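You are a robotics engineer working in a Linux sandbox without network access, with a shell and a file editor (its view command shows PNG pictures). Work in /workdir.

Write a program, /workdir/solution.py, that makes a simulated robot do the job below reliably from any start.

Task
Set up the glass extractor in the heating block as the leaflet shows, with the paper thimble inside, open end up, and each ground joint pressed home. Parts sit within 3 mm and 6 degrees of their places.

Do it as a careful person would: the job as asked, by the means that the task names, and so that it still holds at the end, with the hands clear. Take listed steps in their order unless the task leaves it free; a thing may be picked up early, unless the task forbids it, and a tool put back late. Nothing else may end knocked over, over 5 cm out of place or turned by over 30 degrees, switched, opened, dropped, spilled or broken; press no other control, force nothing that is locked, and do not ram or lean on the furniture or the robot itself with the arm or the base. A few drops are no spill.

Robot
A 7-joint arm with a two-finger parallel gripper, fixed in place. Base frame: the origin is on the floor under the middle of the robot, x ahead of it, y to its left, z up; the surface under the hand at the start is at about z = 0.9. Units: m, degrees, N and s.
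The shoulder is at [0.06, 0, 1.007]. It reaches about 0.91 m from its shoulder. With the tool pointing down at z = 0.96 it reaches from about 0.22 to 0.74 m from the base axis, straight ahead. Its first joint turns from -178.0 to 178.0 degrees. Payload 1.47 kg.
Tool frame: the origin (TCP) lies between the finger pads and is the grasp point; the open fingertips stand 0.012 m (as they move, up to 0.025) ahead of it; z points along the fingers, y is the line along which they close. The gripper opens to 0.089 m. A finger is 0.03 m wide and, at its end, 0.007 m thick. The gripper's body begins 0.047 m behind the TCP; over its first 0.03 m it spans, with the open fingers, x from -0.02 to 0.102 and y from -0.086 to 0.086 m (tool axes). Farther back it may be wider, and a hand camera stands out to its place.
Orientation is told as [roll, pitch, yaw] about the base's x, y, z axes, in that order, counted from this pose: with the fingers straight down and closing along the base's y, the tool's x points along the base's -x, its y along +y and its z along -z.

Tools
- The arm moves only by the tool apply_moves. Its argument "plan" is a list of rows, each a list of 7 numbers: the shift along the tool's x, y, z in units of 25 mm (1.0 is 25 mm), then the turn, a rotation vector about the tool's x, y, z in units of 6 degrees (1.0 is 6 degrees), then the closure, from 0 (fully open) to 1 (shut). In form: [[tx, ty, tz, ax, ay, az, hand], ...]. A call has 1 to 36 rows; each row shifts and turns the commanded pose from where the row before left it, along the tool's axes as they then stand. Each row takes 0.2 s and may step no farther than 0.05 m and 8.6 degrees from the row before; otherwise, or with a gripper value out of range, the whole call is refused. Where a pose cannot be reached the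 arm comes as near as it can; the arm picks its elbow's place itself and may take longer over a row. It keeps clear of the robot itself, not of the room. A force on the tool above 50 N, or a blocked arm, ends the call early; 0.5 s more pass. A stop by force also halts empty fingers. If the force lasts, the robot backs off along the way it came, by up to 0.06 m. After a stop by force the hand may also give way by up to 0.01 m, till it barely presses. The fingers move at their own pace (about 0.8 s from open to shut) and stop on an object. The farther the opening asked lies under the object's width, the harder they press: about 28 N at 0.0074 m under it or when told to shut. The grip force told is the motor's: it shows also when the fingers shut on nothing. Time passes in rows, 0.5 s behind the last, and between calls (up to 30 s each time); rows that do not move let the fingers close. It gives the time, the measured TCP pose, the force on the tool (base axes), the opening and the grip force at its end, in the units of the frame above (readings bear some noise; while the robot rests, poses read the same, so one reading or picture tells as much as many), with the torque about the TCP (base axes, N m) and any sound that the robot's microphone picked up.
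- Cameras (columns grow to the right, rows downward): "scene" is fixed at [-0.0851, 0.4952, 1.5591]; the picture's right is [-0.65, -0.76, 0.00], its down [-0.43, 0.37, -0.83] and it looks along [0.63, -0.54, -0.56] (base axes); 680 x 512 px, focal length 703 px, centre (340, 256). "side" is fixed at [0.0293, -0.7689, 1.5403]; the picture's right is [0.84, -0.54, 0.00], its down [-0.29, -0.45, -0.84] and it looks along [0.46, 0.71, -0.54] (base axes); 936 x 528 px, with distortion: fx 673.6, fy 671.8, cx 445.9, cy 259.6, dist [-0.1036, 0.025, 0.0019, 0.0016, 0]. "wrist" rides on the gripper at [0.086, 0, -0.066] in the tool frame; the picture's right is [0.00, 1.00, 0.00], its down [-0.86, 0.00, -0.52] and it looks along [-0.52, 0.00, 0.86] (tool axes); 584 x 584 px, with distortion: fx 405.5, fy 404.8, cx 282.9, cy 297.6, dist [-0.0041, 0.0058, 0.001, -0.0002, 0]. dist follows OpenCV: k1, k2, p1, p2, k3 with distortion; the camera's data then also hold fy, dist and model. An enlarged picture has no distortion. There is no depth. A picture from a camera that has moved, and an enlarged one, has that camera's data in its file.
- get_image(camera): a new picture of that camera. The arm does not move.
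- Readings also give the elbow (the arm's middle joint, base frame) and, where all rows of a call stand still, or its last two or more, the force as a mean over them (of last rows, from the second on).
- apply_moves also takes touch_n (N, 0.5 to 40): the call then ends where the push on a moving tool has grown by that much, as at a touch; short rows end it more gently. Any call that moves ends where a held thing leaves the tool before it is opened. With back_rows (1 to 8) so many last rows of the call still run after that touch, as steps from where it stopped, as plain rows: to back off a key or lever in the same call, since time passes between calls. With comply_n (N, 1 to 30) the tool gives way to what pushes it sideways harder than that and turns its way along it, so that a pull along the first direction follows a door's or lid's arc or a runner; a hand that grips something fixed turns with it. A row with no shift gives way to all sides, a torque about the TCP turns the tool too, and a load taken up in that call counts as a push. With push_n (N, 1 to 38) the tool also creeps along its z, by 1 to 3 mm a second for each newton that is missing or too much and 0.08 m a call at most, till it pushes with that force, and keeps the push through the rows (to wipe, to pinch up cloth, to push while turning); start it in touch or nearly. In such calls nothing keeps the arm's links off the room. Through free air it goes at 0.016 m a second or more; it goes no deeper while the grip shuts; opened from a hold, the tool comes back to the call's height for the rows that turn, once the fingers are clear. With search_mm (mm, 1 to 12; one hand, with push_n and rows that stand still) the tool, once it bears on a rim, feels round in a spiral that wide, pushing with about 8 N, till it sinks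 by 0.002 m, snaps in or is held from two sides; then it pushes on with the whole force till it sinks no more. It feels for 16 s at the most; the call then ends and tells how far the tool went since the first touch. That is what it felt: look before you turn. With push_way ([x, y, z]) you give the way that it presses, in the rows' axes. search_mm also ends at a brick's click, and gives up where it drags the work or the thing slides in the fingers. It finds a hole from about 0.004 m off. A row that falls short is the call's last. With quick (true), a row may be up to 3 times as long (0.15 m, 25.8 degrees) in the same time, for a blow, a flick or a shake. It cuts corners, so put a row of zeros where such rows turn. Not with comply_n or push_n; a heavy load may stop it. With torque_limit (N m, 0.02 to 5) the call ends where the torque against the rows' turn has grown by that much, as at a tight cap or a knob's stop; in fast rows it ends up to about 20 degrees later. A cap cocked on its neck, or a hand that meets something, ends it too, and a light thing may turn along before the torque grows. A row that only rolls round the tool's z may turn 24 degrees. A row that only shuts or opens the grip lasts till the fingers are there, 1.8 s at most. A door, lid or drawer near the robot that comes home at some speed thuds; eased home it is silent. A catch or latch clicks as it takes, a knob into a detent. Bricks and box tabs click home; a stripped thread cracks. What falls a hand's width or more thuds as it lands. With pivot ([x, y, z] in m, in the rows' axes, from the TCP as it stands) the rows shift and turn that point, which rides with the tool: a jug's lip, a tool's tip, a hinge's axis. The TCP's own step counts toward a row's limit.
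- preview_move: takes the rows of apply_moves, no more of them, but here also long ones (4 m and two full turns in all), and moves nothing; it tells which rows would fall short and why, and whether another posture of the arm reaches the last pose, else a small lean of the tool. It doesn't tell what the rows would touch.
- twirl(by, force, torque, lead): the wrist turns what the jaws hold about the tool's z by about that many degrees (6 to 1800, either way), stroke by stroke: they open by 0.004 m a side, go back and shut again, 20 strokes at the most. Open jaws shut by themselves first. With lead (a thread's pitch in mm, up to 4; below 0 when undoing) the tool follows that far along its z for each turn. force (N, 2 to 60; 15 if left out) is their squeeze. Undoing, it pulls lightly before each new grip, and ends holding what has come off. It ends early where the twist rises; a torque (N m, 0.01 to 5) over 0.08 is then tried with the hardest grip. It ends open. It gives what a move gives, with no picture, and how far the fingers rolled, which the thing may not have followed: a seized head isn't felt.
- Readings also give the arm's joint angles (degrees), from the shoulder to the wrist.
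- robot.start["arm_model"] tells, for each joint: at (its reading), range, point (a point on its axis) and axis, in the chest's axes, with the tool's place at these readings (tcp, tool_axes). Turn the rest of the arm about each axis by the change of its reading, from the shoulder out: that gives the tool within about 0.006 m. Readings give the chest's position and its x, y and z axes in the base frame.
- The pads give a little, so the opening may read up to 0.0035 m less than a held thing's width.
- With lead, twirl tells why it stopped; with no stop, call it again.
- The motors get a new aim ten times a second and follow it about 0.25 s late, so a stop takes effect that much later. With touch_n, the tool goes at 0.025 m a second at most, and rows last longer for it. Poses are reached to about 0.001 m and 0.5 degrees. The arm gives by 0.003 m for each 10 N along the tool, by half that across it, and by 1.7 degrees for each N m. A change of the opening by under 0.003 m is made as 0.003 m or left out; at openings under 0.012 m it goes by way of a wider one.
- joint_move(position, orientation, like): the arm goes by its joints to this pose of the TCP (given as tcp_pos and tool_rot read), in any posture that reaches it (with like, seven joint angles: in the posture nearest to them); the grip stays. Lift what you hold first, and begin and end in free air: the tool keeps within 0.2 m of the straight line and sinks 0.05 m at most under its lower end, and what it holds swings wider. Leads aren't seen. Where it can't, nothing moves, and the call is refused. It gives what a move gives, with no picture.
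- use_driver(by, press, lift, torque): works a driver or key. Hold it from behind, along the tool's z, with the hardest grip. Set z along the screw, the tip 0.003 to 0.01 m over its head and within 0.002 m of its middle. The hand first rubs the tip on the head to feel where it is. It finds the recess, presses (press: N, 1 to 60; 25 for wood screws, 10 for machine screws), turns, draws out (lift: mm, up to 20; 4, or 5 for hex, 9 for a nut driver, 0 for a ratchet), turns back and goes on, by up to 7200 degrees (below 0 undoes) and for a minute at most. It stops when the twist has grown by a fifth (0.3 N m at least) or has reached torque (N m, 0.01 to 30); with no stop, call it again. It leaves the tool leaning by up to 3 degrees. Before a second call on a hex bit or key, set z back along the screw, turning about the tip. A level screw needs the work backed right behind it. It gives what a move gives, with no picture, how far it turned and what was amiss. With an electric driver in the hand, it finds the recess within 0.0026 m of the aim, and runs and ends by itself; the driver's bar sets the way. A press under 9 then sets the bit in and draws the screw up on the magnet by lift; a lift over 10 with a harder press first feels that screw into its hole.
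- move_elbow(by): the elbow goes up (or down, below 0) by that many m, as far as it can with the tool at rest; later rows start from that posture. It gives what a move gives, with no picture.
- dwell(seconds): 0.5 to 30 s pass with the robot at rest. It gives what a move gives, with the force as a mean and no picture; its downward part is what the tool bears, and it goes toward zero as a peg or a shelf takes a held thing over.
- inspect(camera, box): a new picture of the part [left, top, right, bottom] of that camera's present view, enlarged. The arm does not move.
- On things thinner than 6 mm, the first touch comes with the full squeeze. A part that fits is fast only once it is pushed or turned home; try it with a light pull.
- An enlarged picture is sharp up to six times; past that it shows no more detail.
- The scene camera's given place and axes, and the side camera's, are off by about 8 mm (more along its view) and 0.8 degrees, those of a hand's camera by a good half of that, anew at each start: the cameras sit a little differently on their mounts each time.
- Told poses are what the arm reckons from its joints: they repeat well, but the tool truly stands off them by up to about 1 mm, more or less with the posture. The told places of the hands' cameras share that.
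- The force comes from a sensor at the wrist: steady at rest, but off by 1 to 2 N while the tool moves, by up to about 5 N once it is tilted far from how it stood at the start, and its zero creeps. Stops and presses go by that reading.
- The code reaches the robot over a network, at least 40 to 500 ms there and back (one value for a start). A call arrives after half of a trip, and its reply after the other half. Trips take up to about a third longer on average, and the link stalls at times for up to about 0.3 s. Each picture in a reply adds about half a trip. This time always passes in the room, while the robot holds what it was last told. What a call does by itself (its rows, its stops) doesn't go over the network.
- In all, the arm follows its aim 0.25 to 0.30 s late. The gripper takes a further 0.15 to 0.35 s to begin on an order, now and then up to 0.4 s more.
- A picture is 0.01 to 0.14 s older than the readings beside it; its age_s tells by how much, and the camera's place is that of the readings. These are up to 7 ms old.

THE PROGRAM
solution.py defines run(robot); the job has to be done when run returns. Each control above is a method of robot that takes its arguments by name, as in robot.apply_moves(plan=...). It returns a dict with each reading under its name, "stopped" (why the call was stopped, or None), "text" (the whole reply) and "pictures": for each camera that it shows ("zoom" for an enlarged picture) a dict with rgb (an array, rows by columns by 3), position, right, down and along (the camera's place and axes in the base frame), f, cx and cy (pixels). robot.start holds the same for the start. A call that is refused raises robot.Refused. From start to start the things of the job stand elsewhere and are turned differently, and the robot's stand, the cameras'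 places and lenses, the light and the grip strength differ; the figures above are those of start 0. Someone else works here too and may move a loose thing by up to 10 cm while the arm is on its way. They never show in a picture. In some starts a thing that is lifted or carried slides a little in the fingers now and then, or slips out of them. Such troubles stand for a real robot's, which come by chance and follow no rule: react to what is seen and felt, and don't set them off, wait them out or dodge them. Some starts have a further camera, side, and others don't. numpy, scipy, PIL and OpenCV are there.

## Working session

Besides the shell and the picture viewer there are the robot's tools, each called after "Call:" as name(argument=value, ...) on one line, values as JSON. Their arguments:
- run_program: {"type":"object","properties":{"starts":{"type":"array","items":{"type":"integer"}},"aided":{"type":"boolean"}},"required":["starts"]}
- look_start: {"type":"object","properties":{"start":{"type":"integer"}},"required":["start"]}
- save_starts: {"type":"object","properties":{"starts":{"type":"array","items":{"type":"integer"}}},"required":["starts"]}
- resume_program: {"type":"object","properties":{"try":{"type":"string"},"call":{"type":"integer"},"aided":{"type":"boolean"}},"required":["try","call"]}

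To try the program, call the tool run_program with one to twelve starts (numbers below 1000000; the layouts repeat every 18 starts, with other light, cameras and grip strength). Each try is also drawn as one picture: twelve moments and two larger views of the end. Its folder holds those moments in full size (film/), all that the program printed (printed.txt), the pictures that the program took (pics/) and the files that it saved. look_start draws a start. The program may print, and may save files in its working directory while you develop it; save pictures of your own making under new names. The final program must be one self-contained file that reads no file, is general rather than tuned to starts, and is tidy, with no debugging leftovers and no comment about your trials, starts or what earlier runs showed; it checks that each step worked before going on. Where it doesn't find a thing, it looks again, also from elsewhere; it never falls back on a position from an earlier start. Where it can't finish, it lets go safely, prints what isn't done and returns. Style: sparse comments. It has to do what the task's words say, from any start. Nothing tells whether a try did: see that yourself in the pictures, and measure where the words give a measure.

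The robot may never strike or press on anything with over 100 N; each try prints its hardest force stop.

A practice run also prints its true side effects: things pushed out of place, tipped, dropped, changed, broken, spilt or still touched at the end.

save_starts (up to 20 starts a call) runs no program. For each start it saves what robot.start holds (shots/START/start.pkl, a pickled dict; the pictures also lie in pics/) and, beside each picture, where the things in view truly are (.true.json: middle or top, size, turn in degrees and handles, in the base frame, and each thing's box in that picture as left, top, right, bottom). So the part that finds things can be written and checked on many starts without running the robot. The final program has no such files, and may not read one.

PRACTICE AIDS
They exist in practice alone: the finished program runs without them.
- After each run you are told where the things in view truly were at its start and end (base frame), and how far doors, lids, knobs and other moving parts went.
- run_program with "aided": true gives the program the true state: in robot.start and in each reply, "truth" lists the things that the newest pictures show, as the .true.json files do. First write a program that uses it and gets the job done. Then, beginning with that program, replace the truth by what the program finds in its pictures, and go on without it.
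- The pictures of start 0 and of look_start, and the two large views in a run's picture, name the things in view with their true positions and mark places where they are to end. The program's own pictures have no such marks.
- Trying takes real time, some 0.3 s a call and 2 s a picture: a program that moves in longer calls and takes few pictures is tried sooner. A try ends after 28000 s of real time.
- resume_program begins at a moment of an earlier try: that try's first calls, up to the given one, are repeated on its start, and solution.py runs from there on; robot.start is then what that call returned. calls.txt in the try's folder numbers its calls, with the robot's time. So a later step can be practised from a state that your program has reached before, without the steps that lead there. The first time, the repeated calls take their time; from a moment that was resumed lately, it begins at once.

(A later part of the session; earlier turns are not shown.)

View /workdir/tmp/a.png

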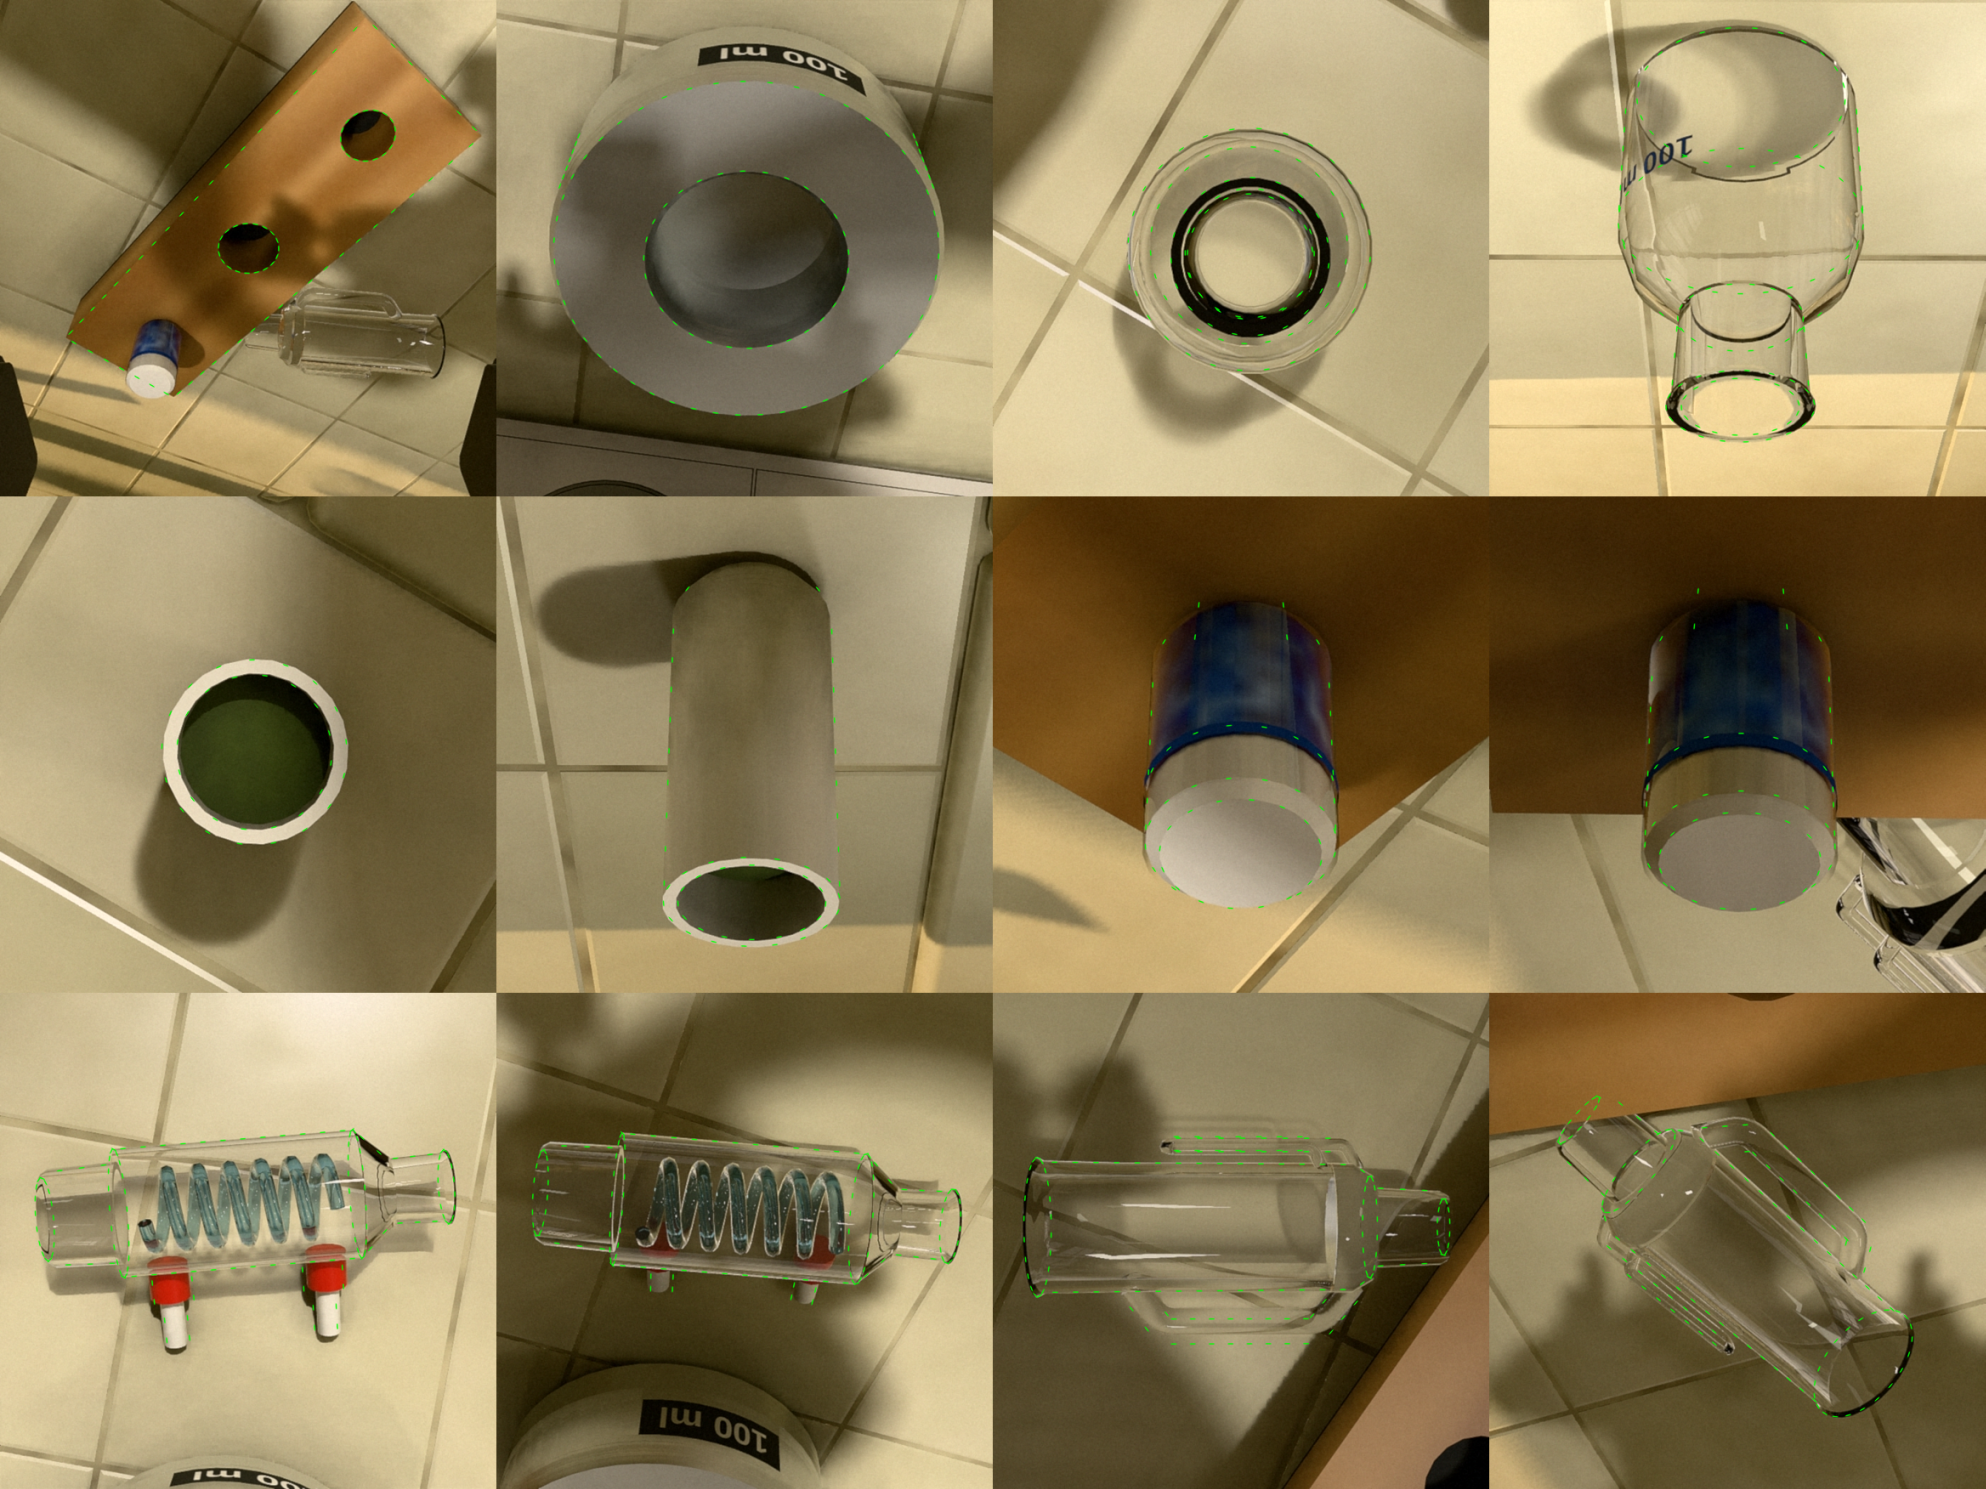

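```bash
cd /workdir; ls; ls src tmp runs; cat src/a_geo.py
```

```text
pics
runs
shots
show.sh
solution.py
src
start0
tmp
runs:
002_start0
003_start0
004_start0
005_start0
006_start0
007_start8
008_start8
009_start26
009_start8
010_start26
011_start26

src:
a_geo.py
b_parts.py
base.py
c_vision.py
dbg.py
exp.py
kin.py
viz.py

tmp:
a.png
b.png
c.png
m_scene0.png
m_scene1.png
m_scene2.png
m_side0.png
m_side1.png
m_side2.png
m_wrist0.png
m_wrist1.png
m_wrist2.png
t1.py
"""Builds the glass extractor in the heating block, as the leaflet shows.

Things are found by fitting edge models to pictures of the hand camera. A part that lies is stood up
first, then gripped anew so that it goes onto the stack with the turn that the leaflet gives it.
"""
import cv2
import numpy as np
from scipy.spatial import ConvexHull
from scipy.spatial.transform import Rotation

MM = 0.001
UP = np.array([0.0, 0.0, 1.0])
TOOL_DOWN = np.diag([-1.0, 1.0, -1.0])
RANDOM = np.random.default_rng(0)


class Trouble(Exception):
    """A step went wrong; the job is taken up again after a new look."""


def unit(v):
    v = np.asarray(v, float)
    return v / np.maximum(np.linalg.norm(v, axis=-1, keepdims=True), 1e-12)


def heading(angle):
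    return np.stack([np.cos(angle), np.sin(angle), np.zeros_like(angle)], -1)


def azimuth(v):
    return np.arctan2(v[..., 1], v[..., 0])


def wrap(angle):
    return (angle + np.pi) % (2 * np.pi) - np.pi


def circle(count):
    return np.arange(count) * 2 * np.pi / count


def grid(*axes):
    return [a.ravel() for a in np.meshgrid(*axes, indexing='ij')]


def frame(origin, z=UP, x=(1.0, 0.0, 0.0)):
    origin, z, x = np.broadcast_arrays(origin, unit(z), x)
    y = unit(np.cross(z, x))
    T = np.zeros(z.shape[:-1] + (4, 4))
    T[..., :3, :] = np.stack([np.cross(y, z), y, z, origin], -1)
    T[..., 3, 3] = 1
    return T


def shifted(T, by):
    T, by = np.broadcast_arrays(T, np.asarray(by, float)[..., None, [0, 1, 2, 0]])
    T = T.copy()
    T[..., :3, 3] += by[..., 0, :3]
    return T


def twisted(T, twist, pivot):
    """Shifts by twist[:3] and turns by twist[3:] about the pivot."""
    turn = Rotation.from_rotvec(twist[..., 3:]).as_matrix()
    out = np.broadcast_to(T, turn.shape[:-2] + (4, 4)).copy()
    out[..., :3, 3] -= pivot
    out[..., :3, :] = turn @ out[..., :3, :]
    out[..., :3, 3] += pivot + twist[..., :3]
    return out


def placed(T, points):
    return points @ np.swapaxes(T[..., :3, :3], -1, -2) + T[..., None, :3, 3]


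def local(T, points):
    return (points - T[:3, 3]) @ T[:3, :3]


def turn_between(A, B):
    return Rotation.from_matrix(np.swapaxes(A[..., :3, :3], -1, -2) @ B[..., :3, :3]).as_rotvec()


def tool_pose(reading):
    T = frame(reading['tcp_pos'])
    T[:3, :3] = Rotation.from_euler('xyz', reading['tool_rot'], degrees=True).as_matrix() @ TOOL_DOWN
    return T


def freedom(shifts=(), turns=()):
    """Rows of twists; each is one standard deviation of a way in which a thing may be off."""
    return np.array([[*v, 0, 0, 0] for v in shifts] + [[0, 0, 0, *v] for v in turns], float)
```

```bash
cd /workdir; cat src/b_parts.py
```

```text
class Shape:
    """What is seen of a thing: sharp edges, round walls with an outline, and coloured spots. Given in mm."""

    def __init__(self, name, middle, glass=False):
        self.name, self.glass = name, glass
        self.middle = np.array([[0, 0, middle * MM]])
        self.edges = np.zeros((0, 13))
        self.walls = np.zeros((0, 11))
        self.spots = []

    def edge(self, points, tangents, face_a, face_b, weight):
        rows = np.hstack(np.broadcast_arrays(points * MM, tangents, face_a, face_b))
        self.edges = np.vstack([self.edges, np.c_[rows, np.full(len(rows), weight)]])

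    def line(self, a, b, face_a, face_b, step=12, weight=1.0):
        a, b = np.array(a, float), np.array(b, float)
        count = max(2, round(np.linalg.norm(b - a) / step))
        self.edge(a + np.outer((np.arange(count) + 0.5) / count, b - a), unit(b - a), face_a, face_b, weight)

    def arc(self, radius, height, face_a, face_b, weight=1.0, angles=None, x=0):
        angles = circle(round(8 + radius * 0.7)) if angles is None else angles
        out = heading(angles)
        self.edge(out * radius + [x, 0, height], np.cross(UP, out), out * face_a[0] + UP * face_a[1],
                  out * face_b[0] + UP * face_b[1], weight)

    def wall(self, a, b, radius_a, radius_b, hidden_within=0):
        a, b = np.array(a, float), np.array(b, float)
        length = np.linalg.norm(b - a)
        count = max(1, round(length / 6))
        for t, side in zip(*grid((np.arange(count) + 0.5) / count, [-1, 1])):
            self.walls = np.vstack([self.walls, [*(a + t * (b - a)) * MM, *unit(b - a), (radius_a + t * (radius_b - radius_a)) * MM,
                                                 (radius_b - radius_a) / length, side, hidden_within * MM, 1]])

    def lathe(self, profile):
        """Profile of (radius, height, weight of the edge there), from the foot up."""
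        corners = np.array([(0, profile[0][1], 0), *profile, (0, profile[-1][1], 0)], float)
        steps = np.diff(corners[:, :2], axis=0)
        faces = unit(np.c_[steps[:, 1], -steps[:, 0]])
        for i, (radius, height, weight) in enumerate(profile):
            if weight:
                self.arc(radius, height, faces[i], faces[i + 1], weight)
            if steps[i + 1, 1] > 2.5:
                self.wall((0, 0, height), (0, 0, corners[i + 2, 1]), radius, corners[i + 2, 0])

    def spot(self, colour, points, weight):
        self.spots.append((colour, np.array(points, float) * MM, weight))

    def outline(self, eye, every=1):
        """Points, tangents and weights as seen from each eye, all in the thing's own frame."""
        eye = eye[:, None].astype(np.float32)
        edges, walls = self.edges[::every].astype(np.float32), self.walls[::every].astype(np.float32)
        sight = eye - edges[:, :3]
        facing = np.maximum(np.einsum('nmk,mk->nm', sight, edges[:, 6:9]), np.einsum('nmk,mk->nm', sight, edges[:, 9:12])) > 0
        edge_weight = edges[:, 12] * np.where(facing, np.float32(1), np.float32(0.4 * self.glass))

        centre, axis, (radius, slope, side, hidden, weight) = walls[:, :3], walls[:, 3:6], walls[:, 6:].T
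        sight = eye - centre
        along = np.einsum('nmk,mk->nm', sight, axis)
        across = sight - along[..., None] * axis
        reach = np.sqrt(np.einsum('nmk,nmk->nm', across, across)) + 1e-9
        cos = (radius + slope * along) / reach
        sin = side * np.sqrt(np.maximum(1 - cos ** 2, 0))
        out = (cos / reach)[..., None] * across + (sin / reach)[..., None] * np.cross(axis, across)
        points = centre + radius[:, None] * out
        off_axis = np.abs(points[..., 0] * eye[..., 1] - points[..., 1] * eye[..., 0]) / (
            np.hypot(eye[..., 0] - points[..., 0], eye[..., 1] - points[..., 1]) + 1e-9)
        wall_weight = weight * ((np.abs(cos) < 0.95) & (off_axis >= hidden))
        shape = (len(eye), len(edges), 3)
        return (np.concatenate([np.broadcast_to(edges[:, :3], shape), points], 1),
                np.concatenate([np.broadcast_to(edges[:, 3:6], shape), axis + slope[:, None] * out], 1),
                np.concatenate([edge_weight, wall_weight], 1))


class Part(Shape):
    """A round part whose z runs from its foot to its top, with rods (a, b, radius) standing out from it."""

    def __init__(self, name, profile, glass=False, rods=()):
        super().__init__(name, profile[-1][1] / 2, glass)
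        self.lathe(profile)
        self.radii, self.heights = np.array(profile, float)[:, :2].T * MM
        self.length, self.radius = self.heights[-1], self.radii.max()
        self.rods = [(np.array(a) * MM, np.array(b) * MM, radius * MM) for a, b, radius in rods]
        for a, b, radius in rods:
            self.wall(a, b, radius, radius, hidden_within=self.radius / MM + 1)
        heights = np.linspace(0, self.length, 13)
        skin = [heading(circle(10)) * np.interp(h, self.heights, self.radii) + UP * h for h in heights]
        self.skin = np.vstack(skin + [np.linspace(a, b, 4) + radius * way for a, b, radius in self.rods
                                      for way in np.vstack([np.eye(3), -np.eye(3)])])

    def rod_distance(self, points):
        nearest = np.full(points.shape[:-1], 1.0)
        for a, b, radius in self.rods:
            t = np.clip((points - a) @ (b - a) / ((b - a) @ (b - a)), 0, 1)
            nearest = np.minimum(nearest, np.linalg.norm(points - a - t[..., None] * (b - a), axis=-1) - radius)
        return nearest

    def distance(self, points):
        height = points[..., 2]
        side = np.hypot(points[..., 0], points[..., 1]) - np.interp(height, self.heights, self.radii)
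        return np.minimum(corner_distance(side, np.maximum(-height, height - self.length)), self.rod_distance(points))


def corner_distance(*gaps):
    return np.sqrt(sum(np.maximum(g, 0) ** 2 for g in gaps)) + np.minimum(np.max(gaps, 0), 0)


class Holder(Shape):
    HALF = np.array([120, 40, 18]) * MM

    def __init__(self):
        super().__init__('holder', 18)
        self.radius = 0.127
        corners = [(-120, -40), (120, -40), (120, 40), (-120, 40)]
        for a, b in zip(corners, corners[1:] + corners[:1]):
            out = np.cross(unit([b[0] - a[0], b[1] - a[1], 0]), UP)
            self.line((*a, 36), (*b, 36), UP, out)
        self.arc(12.7, 36, (0, 1), (0, 1), x=-85)
        self.arc(16, 36, (0, 1), (0, 1))
        self.spot('wood', [(x, y, 36) for x, y in zip(*grid([-108, -45, 45, 108], [-28, 28]))], 0.5)
        self.skin = np.array([(*c, z) for c in corners for z in (0, 36)]) * MM

    def distance(self, points):
        return corner_distance(*np.moveaxis(np.abs(points - self.middle[0]) - self.HALF, -1, 0))


class Leaflet(Shape):
    """A card that leans back towards its +y, with two rows of four panels."""
    FOOT, TOP, HALF_WIDTH = np.array([0, -94.0, 1.0]), np.array([0, 59.0, 265.0]), 210

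    def __init__(self):
        super().__init__('leaflet', 130)
        self.radius = 0.26
        self.face = np.cross([1, 0, 0], unit(self.TOP - self.FOOT))
        for x, low, high in [(-210, 0, 1), (210, 0, 1)] + [(x, 0.02, 0.88) for x in (-102, 0, 102)]:
            self.line(self.at(x, low), self.at(x, high), self.face, self.face, step=20)
        for level in (0, 0.45, 0.88, 1):
            self.line(self.at(-210, level), self.at(210, level), self.face, self.face, step=20)
        self.spot('paper', [self.at(x, level) for x, level in zip(*grid([-190, -120, -80, -15, 20, 90, 125, 195], [0.06, 0.5, 0.72]))], 0.5)
        self.skin = np.array([self.at(x, level) for x, level in zip(*grid([-210, 210], [0, 1]))]) * MM

    def at(self, x, level):
        return self.FOOT + level * (self.TOP - self.FOOT) + [x, 0, 0]

    def distance(self, points):
        return corner_distance(np.abs(points[..., 0]) - self.HALF_WIDTH * MM, (points - self.FOOT * MM) @ self.face,
                               points[..., 2] - self.TOP[2] * MM) - 0.006


HOLDER, LEAFLET = Holder(), Leaflet()

BLOCK = Part('heating block', [(60, 0, 0), (60, 44, 0), (58, 46, 1), (31, 46, 1)])
BLOCK.spot('metal', heading(circle(8)) * 45 + UP * 46, 0.3)

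FLASK = Part('flask', [(25.5, 0, 0.6), (28, 3, 0), (28, 38, 0.5), (23.7, 52, 0), (13.7, 63, 0.3), (14.5, 83, 0),
                       (15.5, 85, 1.5), (12.3, 85, 1)], glass=True)

THIMBLE = Part('thimble', [(11.5, 0, 0), (13.5, 4, 0), (13.5, 60, 1), (11.3, 60, 1)])

BODY = Part('extractor body', [(8.3, 0, 0.3), (10.7, 2.5, 0), (11.7, 22, 0), (15, 22, 0.5), (18.5, 27, 0), (19.2, 118, 0),
                               (20.4, 120, 1)], glass=True,
            rods=[((18, 0, 27), (31, 0, 38), 3.7), ((31, 0, 38), (31, 0, 83), 3.7), ((31, 0, 83), (19, 0, 92), 3.7),
                  ((-24.5, -3, 31), (-24.5, -3, 82), 2), ((-24.5, 3, 40), (-24.5, 3, 82), 2)])

CONDENSER = Part('condenser', [(12.2, 0, 0.4), (13.8, 2.5, 0), (14.7, 22, 0), (18.9, 22, 0.5), (18.9, 92.5, 0.5), (9.5, 102, 0),
                               (10, 117.5, 0), (10.8, 119, 1)], glass=True,
                 rods=[((0, a, s), (0, b, s), r) for s in (35.5, 81) for a, b, r in ((19, 31, 6), (31, 44, 3.5))])
CONDENSER.spot('teal', [(0, 0, s) for s in np.linspace(33, 83, 8)], 0.4)
CONDENSER.spot('red', [(0, 25, 35.5), (0, 25, 81)], 0.4)

TUBE = Part('drying tube', [(6.3, 0, 0), (7.2, 15, 0), (12, 16, 0), (13, 19, 0), (13, 43, 0.7), (13, 53, 0.3), (11, 55, 1)])
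TUBE.spot('blue', [(0, 0, s) for s in (22, 28, 34)], 0.4)
```

```bash
cd /workdir; cat src/c_vision.py; cat src/kin.py
```

```text
class View:
    """A picture with its camera; doubt is how far (m) the camera may truly be from where it is thought."""

    def __init__(self, picture, mount_error=np.eye(4), doubt=0.0004):
        self.rgb = picture['rgb']
        self.told = frame(picture['position'], picture['along'], picture['right'])
        self.camera = self.told @ mount_error
        self.f, self.centre, self.doubt = picture['f'], np.array([picture['cx'], picture['cy']]) - 0.5, doubt
        self.size = np.array(self.rgb.shape[1::-1])
        self.covered = np.zeros(self.rgb.shape[:2], np.uint8)
        self.smooth = cv2.GaussianBlur(self.rgb.astype(np.float32), (0, 0), 0.8)
        self.gx, self.gy = (cv2.Sobel(self.smooth, -1, *d, scale=0.125) for d in ((1, 0), (0, 1)))
        self.noise = max(float(np.median(np.abs(self.gx))) * 1.5, 0.25)
        self.cache = {}

    def project(self, points):
        p = local(self.camera, points)
        return self.f * p[..., :2] / np.maximum(p[..., 2:], 0.02) + self.centre

    def scale(self, point):
        return self.f / max(local(self.camera, point)[2], 0.05)

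    def shows(self, points):
        u, v = np.round(self.project(points)).astype(int).T
        inside = (u >= 0) & (v >= 0) & (u < self.size[0]) & (v < self.size[1])
        return inside & (self.covered[np.clip(v, 0, self.size[1] - 1), np.clip(u, 0, self.size[0] - 1)] == 0)

    def cover(self, points):
        """Leaves the part of the picture that these points span out of account."""
        points = points[local(self.camera, points)[:, 2] > 0.02]
        if len(points) > 2:
            cv2.fillConvexPoly(self.covered, cv2.convexHull(np.clip(self.project(points), -9999, 9999).astype(np.int32)), 1)
            self.cache.clear()

    def colour(self, name):
        logs = np.log(self.smooth + 12)
        usual = np.median(logs[::4, ::4][self.covered[::4, ::4] == 0], 0)
        r, g, b = np.moveaxis(logs - usual, -1, 0)
        strength = {'wood': lambda: np.minimum(r - g - 0.1, r - b - 0.1) / 0.15, 'red': lambda: (r - g - 0.6) / 0.3,
                    'teal': lambda: np.minimum(g - r - 0.05, b - r - 0.15) / 0.1, 'blue': lambda: (b - r - 0.5) / 0.3,
                    'metal': lambda: (b - r - 0.05) / 0.15, 'paper': lambda: np.minimum(b - r + 0.05, b + 0.1) / 0.15}[name]()
        return np.clip(strength, 0, 1)

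    def field(self, kind, blur):
        """Edge directions (as doubled angles) or a colour, spread over so many pixels, with a border of zeros."""
        blur = 1.4 ** round(np.log(max(blur, 0.7)) / np.log(1.4))
        if (kind, blur) not in self.cache:
            if kind == 'edges':
                xx, yy, xy = (cv2.GaussianBlur((a * b).mean(2), (0, 0), 1.3) for a, b in
                              ((self.gx, self.gx), (self.gy, self.gy), (self.gx, self.gy)))
                way = np.dstack([xx - yy, 2 * xy]) / (xx + yy + 6 * self.noise ** 2)[..., None] * (self.covered == 0)[..., None]
                size = np.linalg.norm(way, axis=2, keepdims=True)
                spread = cv2.GaussianBlur(np.dstack([way * size, size ** 2]), (0, 0), blur)
                out = spread[..., :2] / (spread[..., 2:] + 0.12)
            else:
                out = np.minimum(cv2.GaussianBlur(self.colour(kind) * (self.covered == 0), (0, 0), blur + 1) * 1.5, 1)[..., None]
            out = np.dstack([out, self.covered == 0]).astype(np.float32)
            self.cache[kind, blur] = np.pad(out, ((1, 1), (1, 1), (0, 0)))
        return self.cache[kind, blur]

    def pick(self, field, p):
        depth = np.maximum(p[..., 2], 0.02)
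        u, v = (np.clip(p[..., k] / depth * self.f + (self.centre[k] + 1.5), 0, self.size[k] + 1).astype(np.int32) for k in (0, 1))
        return field.reshape(-1, field.shape[2]).take(v * field.shape[1] + u, 0)

    def evidence(self, shape, poses, tolerance, every=1):
        """How well the picture bears out each pose (about -0.2 to 0.8), and the share of the thing in sight."""
        blur = tolerance * self.scale(np.median(poses[:, :3, 3], 0))
        seen_from = (np.linalg.inv(self.camera) @ poses).astype(np.float32)
        eye = -np.einsum('nji,nj->ni', seen_from[:, :3, :3], seen_from[:, :3, 3])
        points, tangents, weight = shape.outline(eye, every)
        p, t = placed(seen_from, points), tangents @ seen_from[:, :3, :3].transpose(0, 2, 1)
        du, dv = (t[..., k] * p[..., 2] - t[..., 2] * p[..., k] for k in (0, 1))
        found = self.pick(self.field('edges', blur), p)
        match = ((dv * dv - du * du) * found[..., 0] - 2 * du * dv * found[..., 1]) / (du * du + dv * dv + 1e-14)
        whole = (shape.edges[:, 12].sum() * (0.8 if shape.glass else 1) + (shape.walls[:, 9] == 0).sum()) / every
        score = (weight * (match - 0.2) * found[..., 2]).sum(1) / whole
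        for colour, spots, share in shape.spots:
            tint = self.pick(self.field(colour, blur), placed(seen_from, spots.astype(np.float32)))
            score += share * ((tint[..., 0] - 0.3) * tint[..., 1]).mean(1)
        return score, (weight * found[..., 2]).sum(1) / (weight.sum(1) + 1e-9)

    def offsets(self, shape, T, width):
        """Outline points, the way in which each can be measured, how far off the edge lies there, and how surely."""
        points, tangents, weight = (a[0] for a in shape.outline(local(T, self.camera[None, :3, 3])))
        points, tangents = placed(T, points), tangents @ T[:3, :3].T
        keep = (weight > 0) & self.shows(points)
        if keep.sum() < 4:
            return np.zeros((0, 3)), np.zeros((0, 3)), np.zeros(0), np.zeros(0)
        points, tangents, weight = points[keep], tangents[keep], weight[keep]
        scale = self.scale(points.mean(0))
        at = self.project(points)
        along = unit(self.project(points + 1e-4 * tangents) - at)
        across = along[:, ::-1] * [-1, 1]
        sigma = max(width * scale, 1.0)
        steps = np.linspace(-2.5, 2.5, 2 * int(2.5 * sigma + 3) + 1) * sigma
        strip = np.linspace(-1, 1, 5) * np.clip(0.0015 * scale, 2, 7)
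        where = at[:, None, None] + steps[:, None, None] * across[:, None, None] + strip[:, None] * along[:, None, None]
        where = where.reshape(len(at), -1, 2).astype(np.float32)
        gx, gy = (cv2.remap(g, where, None, cv2.INTER_LINEAR).reshape(len(at), len(steps), 5, 3).mean(2) for g in (self.gx, self.gy))
        over, beside = (((gx * d[:, :1, None] + gy * d[:, 1:, None]) ** 2).mean(2) for d in (across, along))
        power = np.maximum(over - 3 * beside, 0)
        strength = power / (power + 3 * self.noise ** 2 + 0.25 * power.max(1, keepdims=True))
        pull = strength ** 2 * np.exp(-0.5 * (steps / sigma) ** 2)
        total = pull.sum(1) * (steps[1] - steps[0])
        offset = pull @ steps / (pull.sum(1) + 1e-9)
        gradient = np.stack([((self.project(points + 1e-4 * e) - at) * across).sum(1) for e in np.eye(3)], 1) / 1e-4
        return points, gradient / scale, offset / scale, weight * total / (total + 0.25)


def support(shape, poses, views, tolerance, every=1):
    """Mean evidence over the views that show the thing."""
    out = []
    for batch in np.array_split(poses, len(poses) // 1500 + 1):
        score, seen = np.sum([view.evidence(shape, batch, tolerance, every) for view in views], 0)
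        out.append(score / np.maximum(seen, 0.85) ** 0.8 * len(views) ** -0.2)
    return np.concatenate(out)


def middle(shape, T):
    return placed(T, shape.middle)[..., 0, :]


def best_apart(shape, poses, scores, count, apart):
    marks = np.c_[middle(shape, poses), 0.03 * poses[:, :3, 2], 0.015 * poses[:, :3, 0] * bool(getattr(shape, 'rods', True))]
    order, chosen = np.argsort(-scores)[:count * 60], []
    while len(order) and len(chosen) < count:
        chosen.append(order[0])
        order = order[np.linalg.norm(marks[order] - marks[order[0]], axis=1) > apart]
    return poses[chosen], scores[chosen]


def climb(shape, poses, views, ways, tolerances, tries=60):
    """Random hill climbing from each pose; ways(T) gives the twists to try for a tolerance of 1 mm."""
    for tolerance in tolerances:
        twists = np.array([RANDOM.normal(size=(tries, len(w))) @ w for w in map(ways, poses)]) * tolerance / MM
        twists *= np.r_[0, RANDOM.uniform(0.2, 1.2, tries - 1)][:, None]
        trials = twisted(np.repeat(poses, tries, 0), twists.reshape(-1, 6), np.repeat(middle(shape, poses), tries, 0))
        scores = support(shape, trials, views, tolerance).reshape(-1, tries)
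        poses = trials.reshape(-1, tries, 4, 4)[np.arange(len(poses)), scores.argmax(1)]
    return poses, scores.max(1)


def fit(things, views, widths=(2, 1.4, 1, 0.7, 0.5, 0.5), mount=None):
    """Least squares on the edges of (shape, pose, freedom) triples.

    With mount, the hand camera's mounting error and a common height of the things are fitted too.
    """
    ends = np.cumsum([0] + [len(ways) for _, _, ways in things])
    common = ends[-1] + 3 * len(views)
    x = np.zeros(common + 7)
    mount_doubt, height_doubt = np.array([0.005] * 3 + [0.01] * 3), 0.002
    cameras = [view.camera for view in views]

    def poses():
        return [shifted(twisted(T, x[a:b] @ ways, middle(shape, T)), UP * x[-1] * height_doubt)
                for (shape, T, ways), a, b in zip(things, ends, ends[1:])]

    def correction():
        return twisted(np.eye(4), x[common:-1] * mount_doubt, 0)

    for width in np.repeat(widths, 2) * MM:
        normal, right = np.eye(len(x)), -x
        for k, view in enumerate(views):
            own = slice(ends[-1] + 3 * k, ends[-1] + 3 * k + 3)
            view.camera = shifted(cameras[k] @ correction(), x[own] * view.doubt)
            for (shape, _, ways), T, a, b in zip(things, poses(), ends, ends[1:]):
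                points, way, offset, weight = view.offsets(shape, T, width)
                rows = np.zeros((len(points), len(x)))
                rows[:, a:b] = np.c_[way, np.cross(points - middle(shape, T), way)] @ ways.T
                rows[:, own] = -way * view.doubt
                if mount is not None:
                    seen = way @ view.camera[:3, :3]
                    rows[:, common:-1] = -np.c_[seen, np.cross(local(view.camera, points), seen)] * mount_doubt
                    rows[:, -1] = way[:, 2] * height_doubt
                weight = weight / (1 + (offset / width) ** 2) / (width + 0.0003) ** 2
                normal, right = normal + rows.T @ (rows * weight[:, None]), right + rows.T @ (weight * offset)
        x = x + np.linalg.solve(normal, right)
    scores = [support(shape, T[None], views, 0.5 * MM)[0] for (shape, _, _), T in zip(things, poses())]
    for view, camera in zip(views, cameras):
        view.camera = camera @ correction()
    return poses(), scores, None if mount is None else mount @ correction()


def skew(a):
    return np.array([[0, -a[2], a[1]], [a[2], 0, -a[0]], [-a[1], a[0], 0]])


class Arm:
    def __init__(self, start):
        m = start['arm_model']
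        axes, origin = np.array(start['chest axes']).T, np.array(start['chest position'])
        self.at = np.radians(m['at'])
        self.low, self.high = np.radians(m['range']).T
        self.point = np.array(m['point']) @ axes.T + origin
        self.axis = np.array(m['axis']) @ axes.T
        self.axis /= np.linalg.norm(self.axis, axis=1)[:, None]
        self.tool = pose(start)
        self.K = np.array([skew(a) for a in self.axis])

    def chain(self, q):
        d = (q - self.at)[:, :, None, None]
        turn = np.eye(3) + np.sin(d) * self.K + (1 - np.cos(d)) * (self.K @ self.K)
        E = np.tile(np.eye(4), (len(q), 7, 1, 1))
        E[:, :, :3, :3] = turn
        E[:, :, :3, 3] = self.point - (turn @ self.point[:, :, None])[..., 0]
        for j in range(1, 7):
            E[:, j] = E[:, j - 1] @ E[:, j]
        return E

    def fk(self, q):
        return self.chain(np.atleast_2d(q))[:, 6] @ self.tool

    def ik(self, T, q, steps=40, margin=0.06):
        q = np.array(q, float)
        for _ in range(steps):
            E = self.chain(q)
            now = E[:, 6] @ self.tool
            ax = (E[:, :, :3, :3] @ self.axis[:, :, None])[..., 0]
            pt = (E[:, :, :3, :3] @ self.point[:, :, None])[..., 0] + E[:, :, :3, 3]
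            J = np.concatenate([np.cross(ax, now[:, None, :3, 3] - pt), 0.3 * ax], 2).transpose(0, 2, 1)
            err = np.c_[T[:, :3, 3] - now[:, :3, 3], 0.3 * Rot.from_matrix(T[:, :3, :3] @ now[:, :3, :3].transpose(0, 2, 1)).as_rotvec()]
            size = np.linalg.norm(err, axis=1)
            if size.max() < 3e-4: break
            free = np.ones_like(q)
            for _ in range(2):
                Jf = J * free[:, None]
                dq = (Jf.transpose(0, 2, 1) @ np.linalg.solve(Jf @ Jf.transpose(0, 2, 1) + 4e-4 * np.eye(6), err[..., None]))[..., 0]
                free *= ~(((q >= self.high - margin) & (dq > 0)) | ((q <= self.low + margin) & (dq < 0)))
            dq *= np.minimum(1, 0.4 / np.maximum(np.abs(dq).max(1), 1e-9))[:, None]
            q = np.clip(q + dq, self.low + margin, self.high - margin)
        return q, size < 1e-3
```

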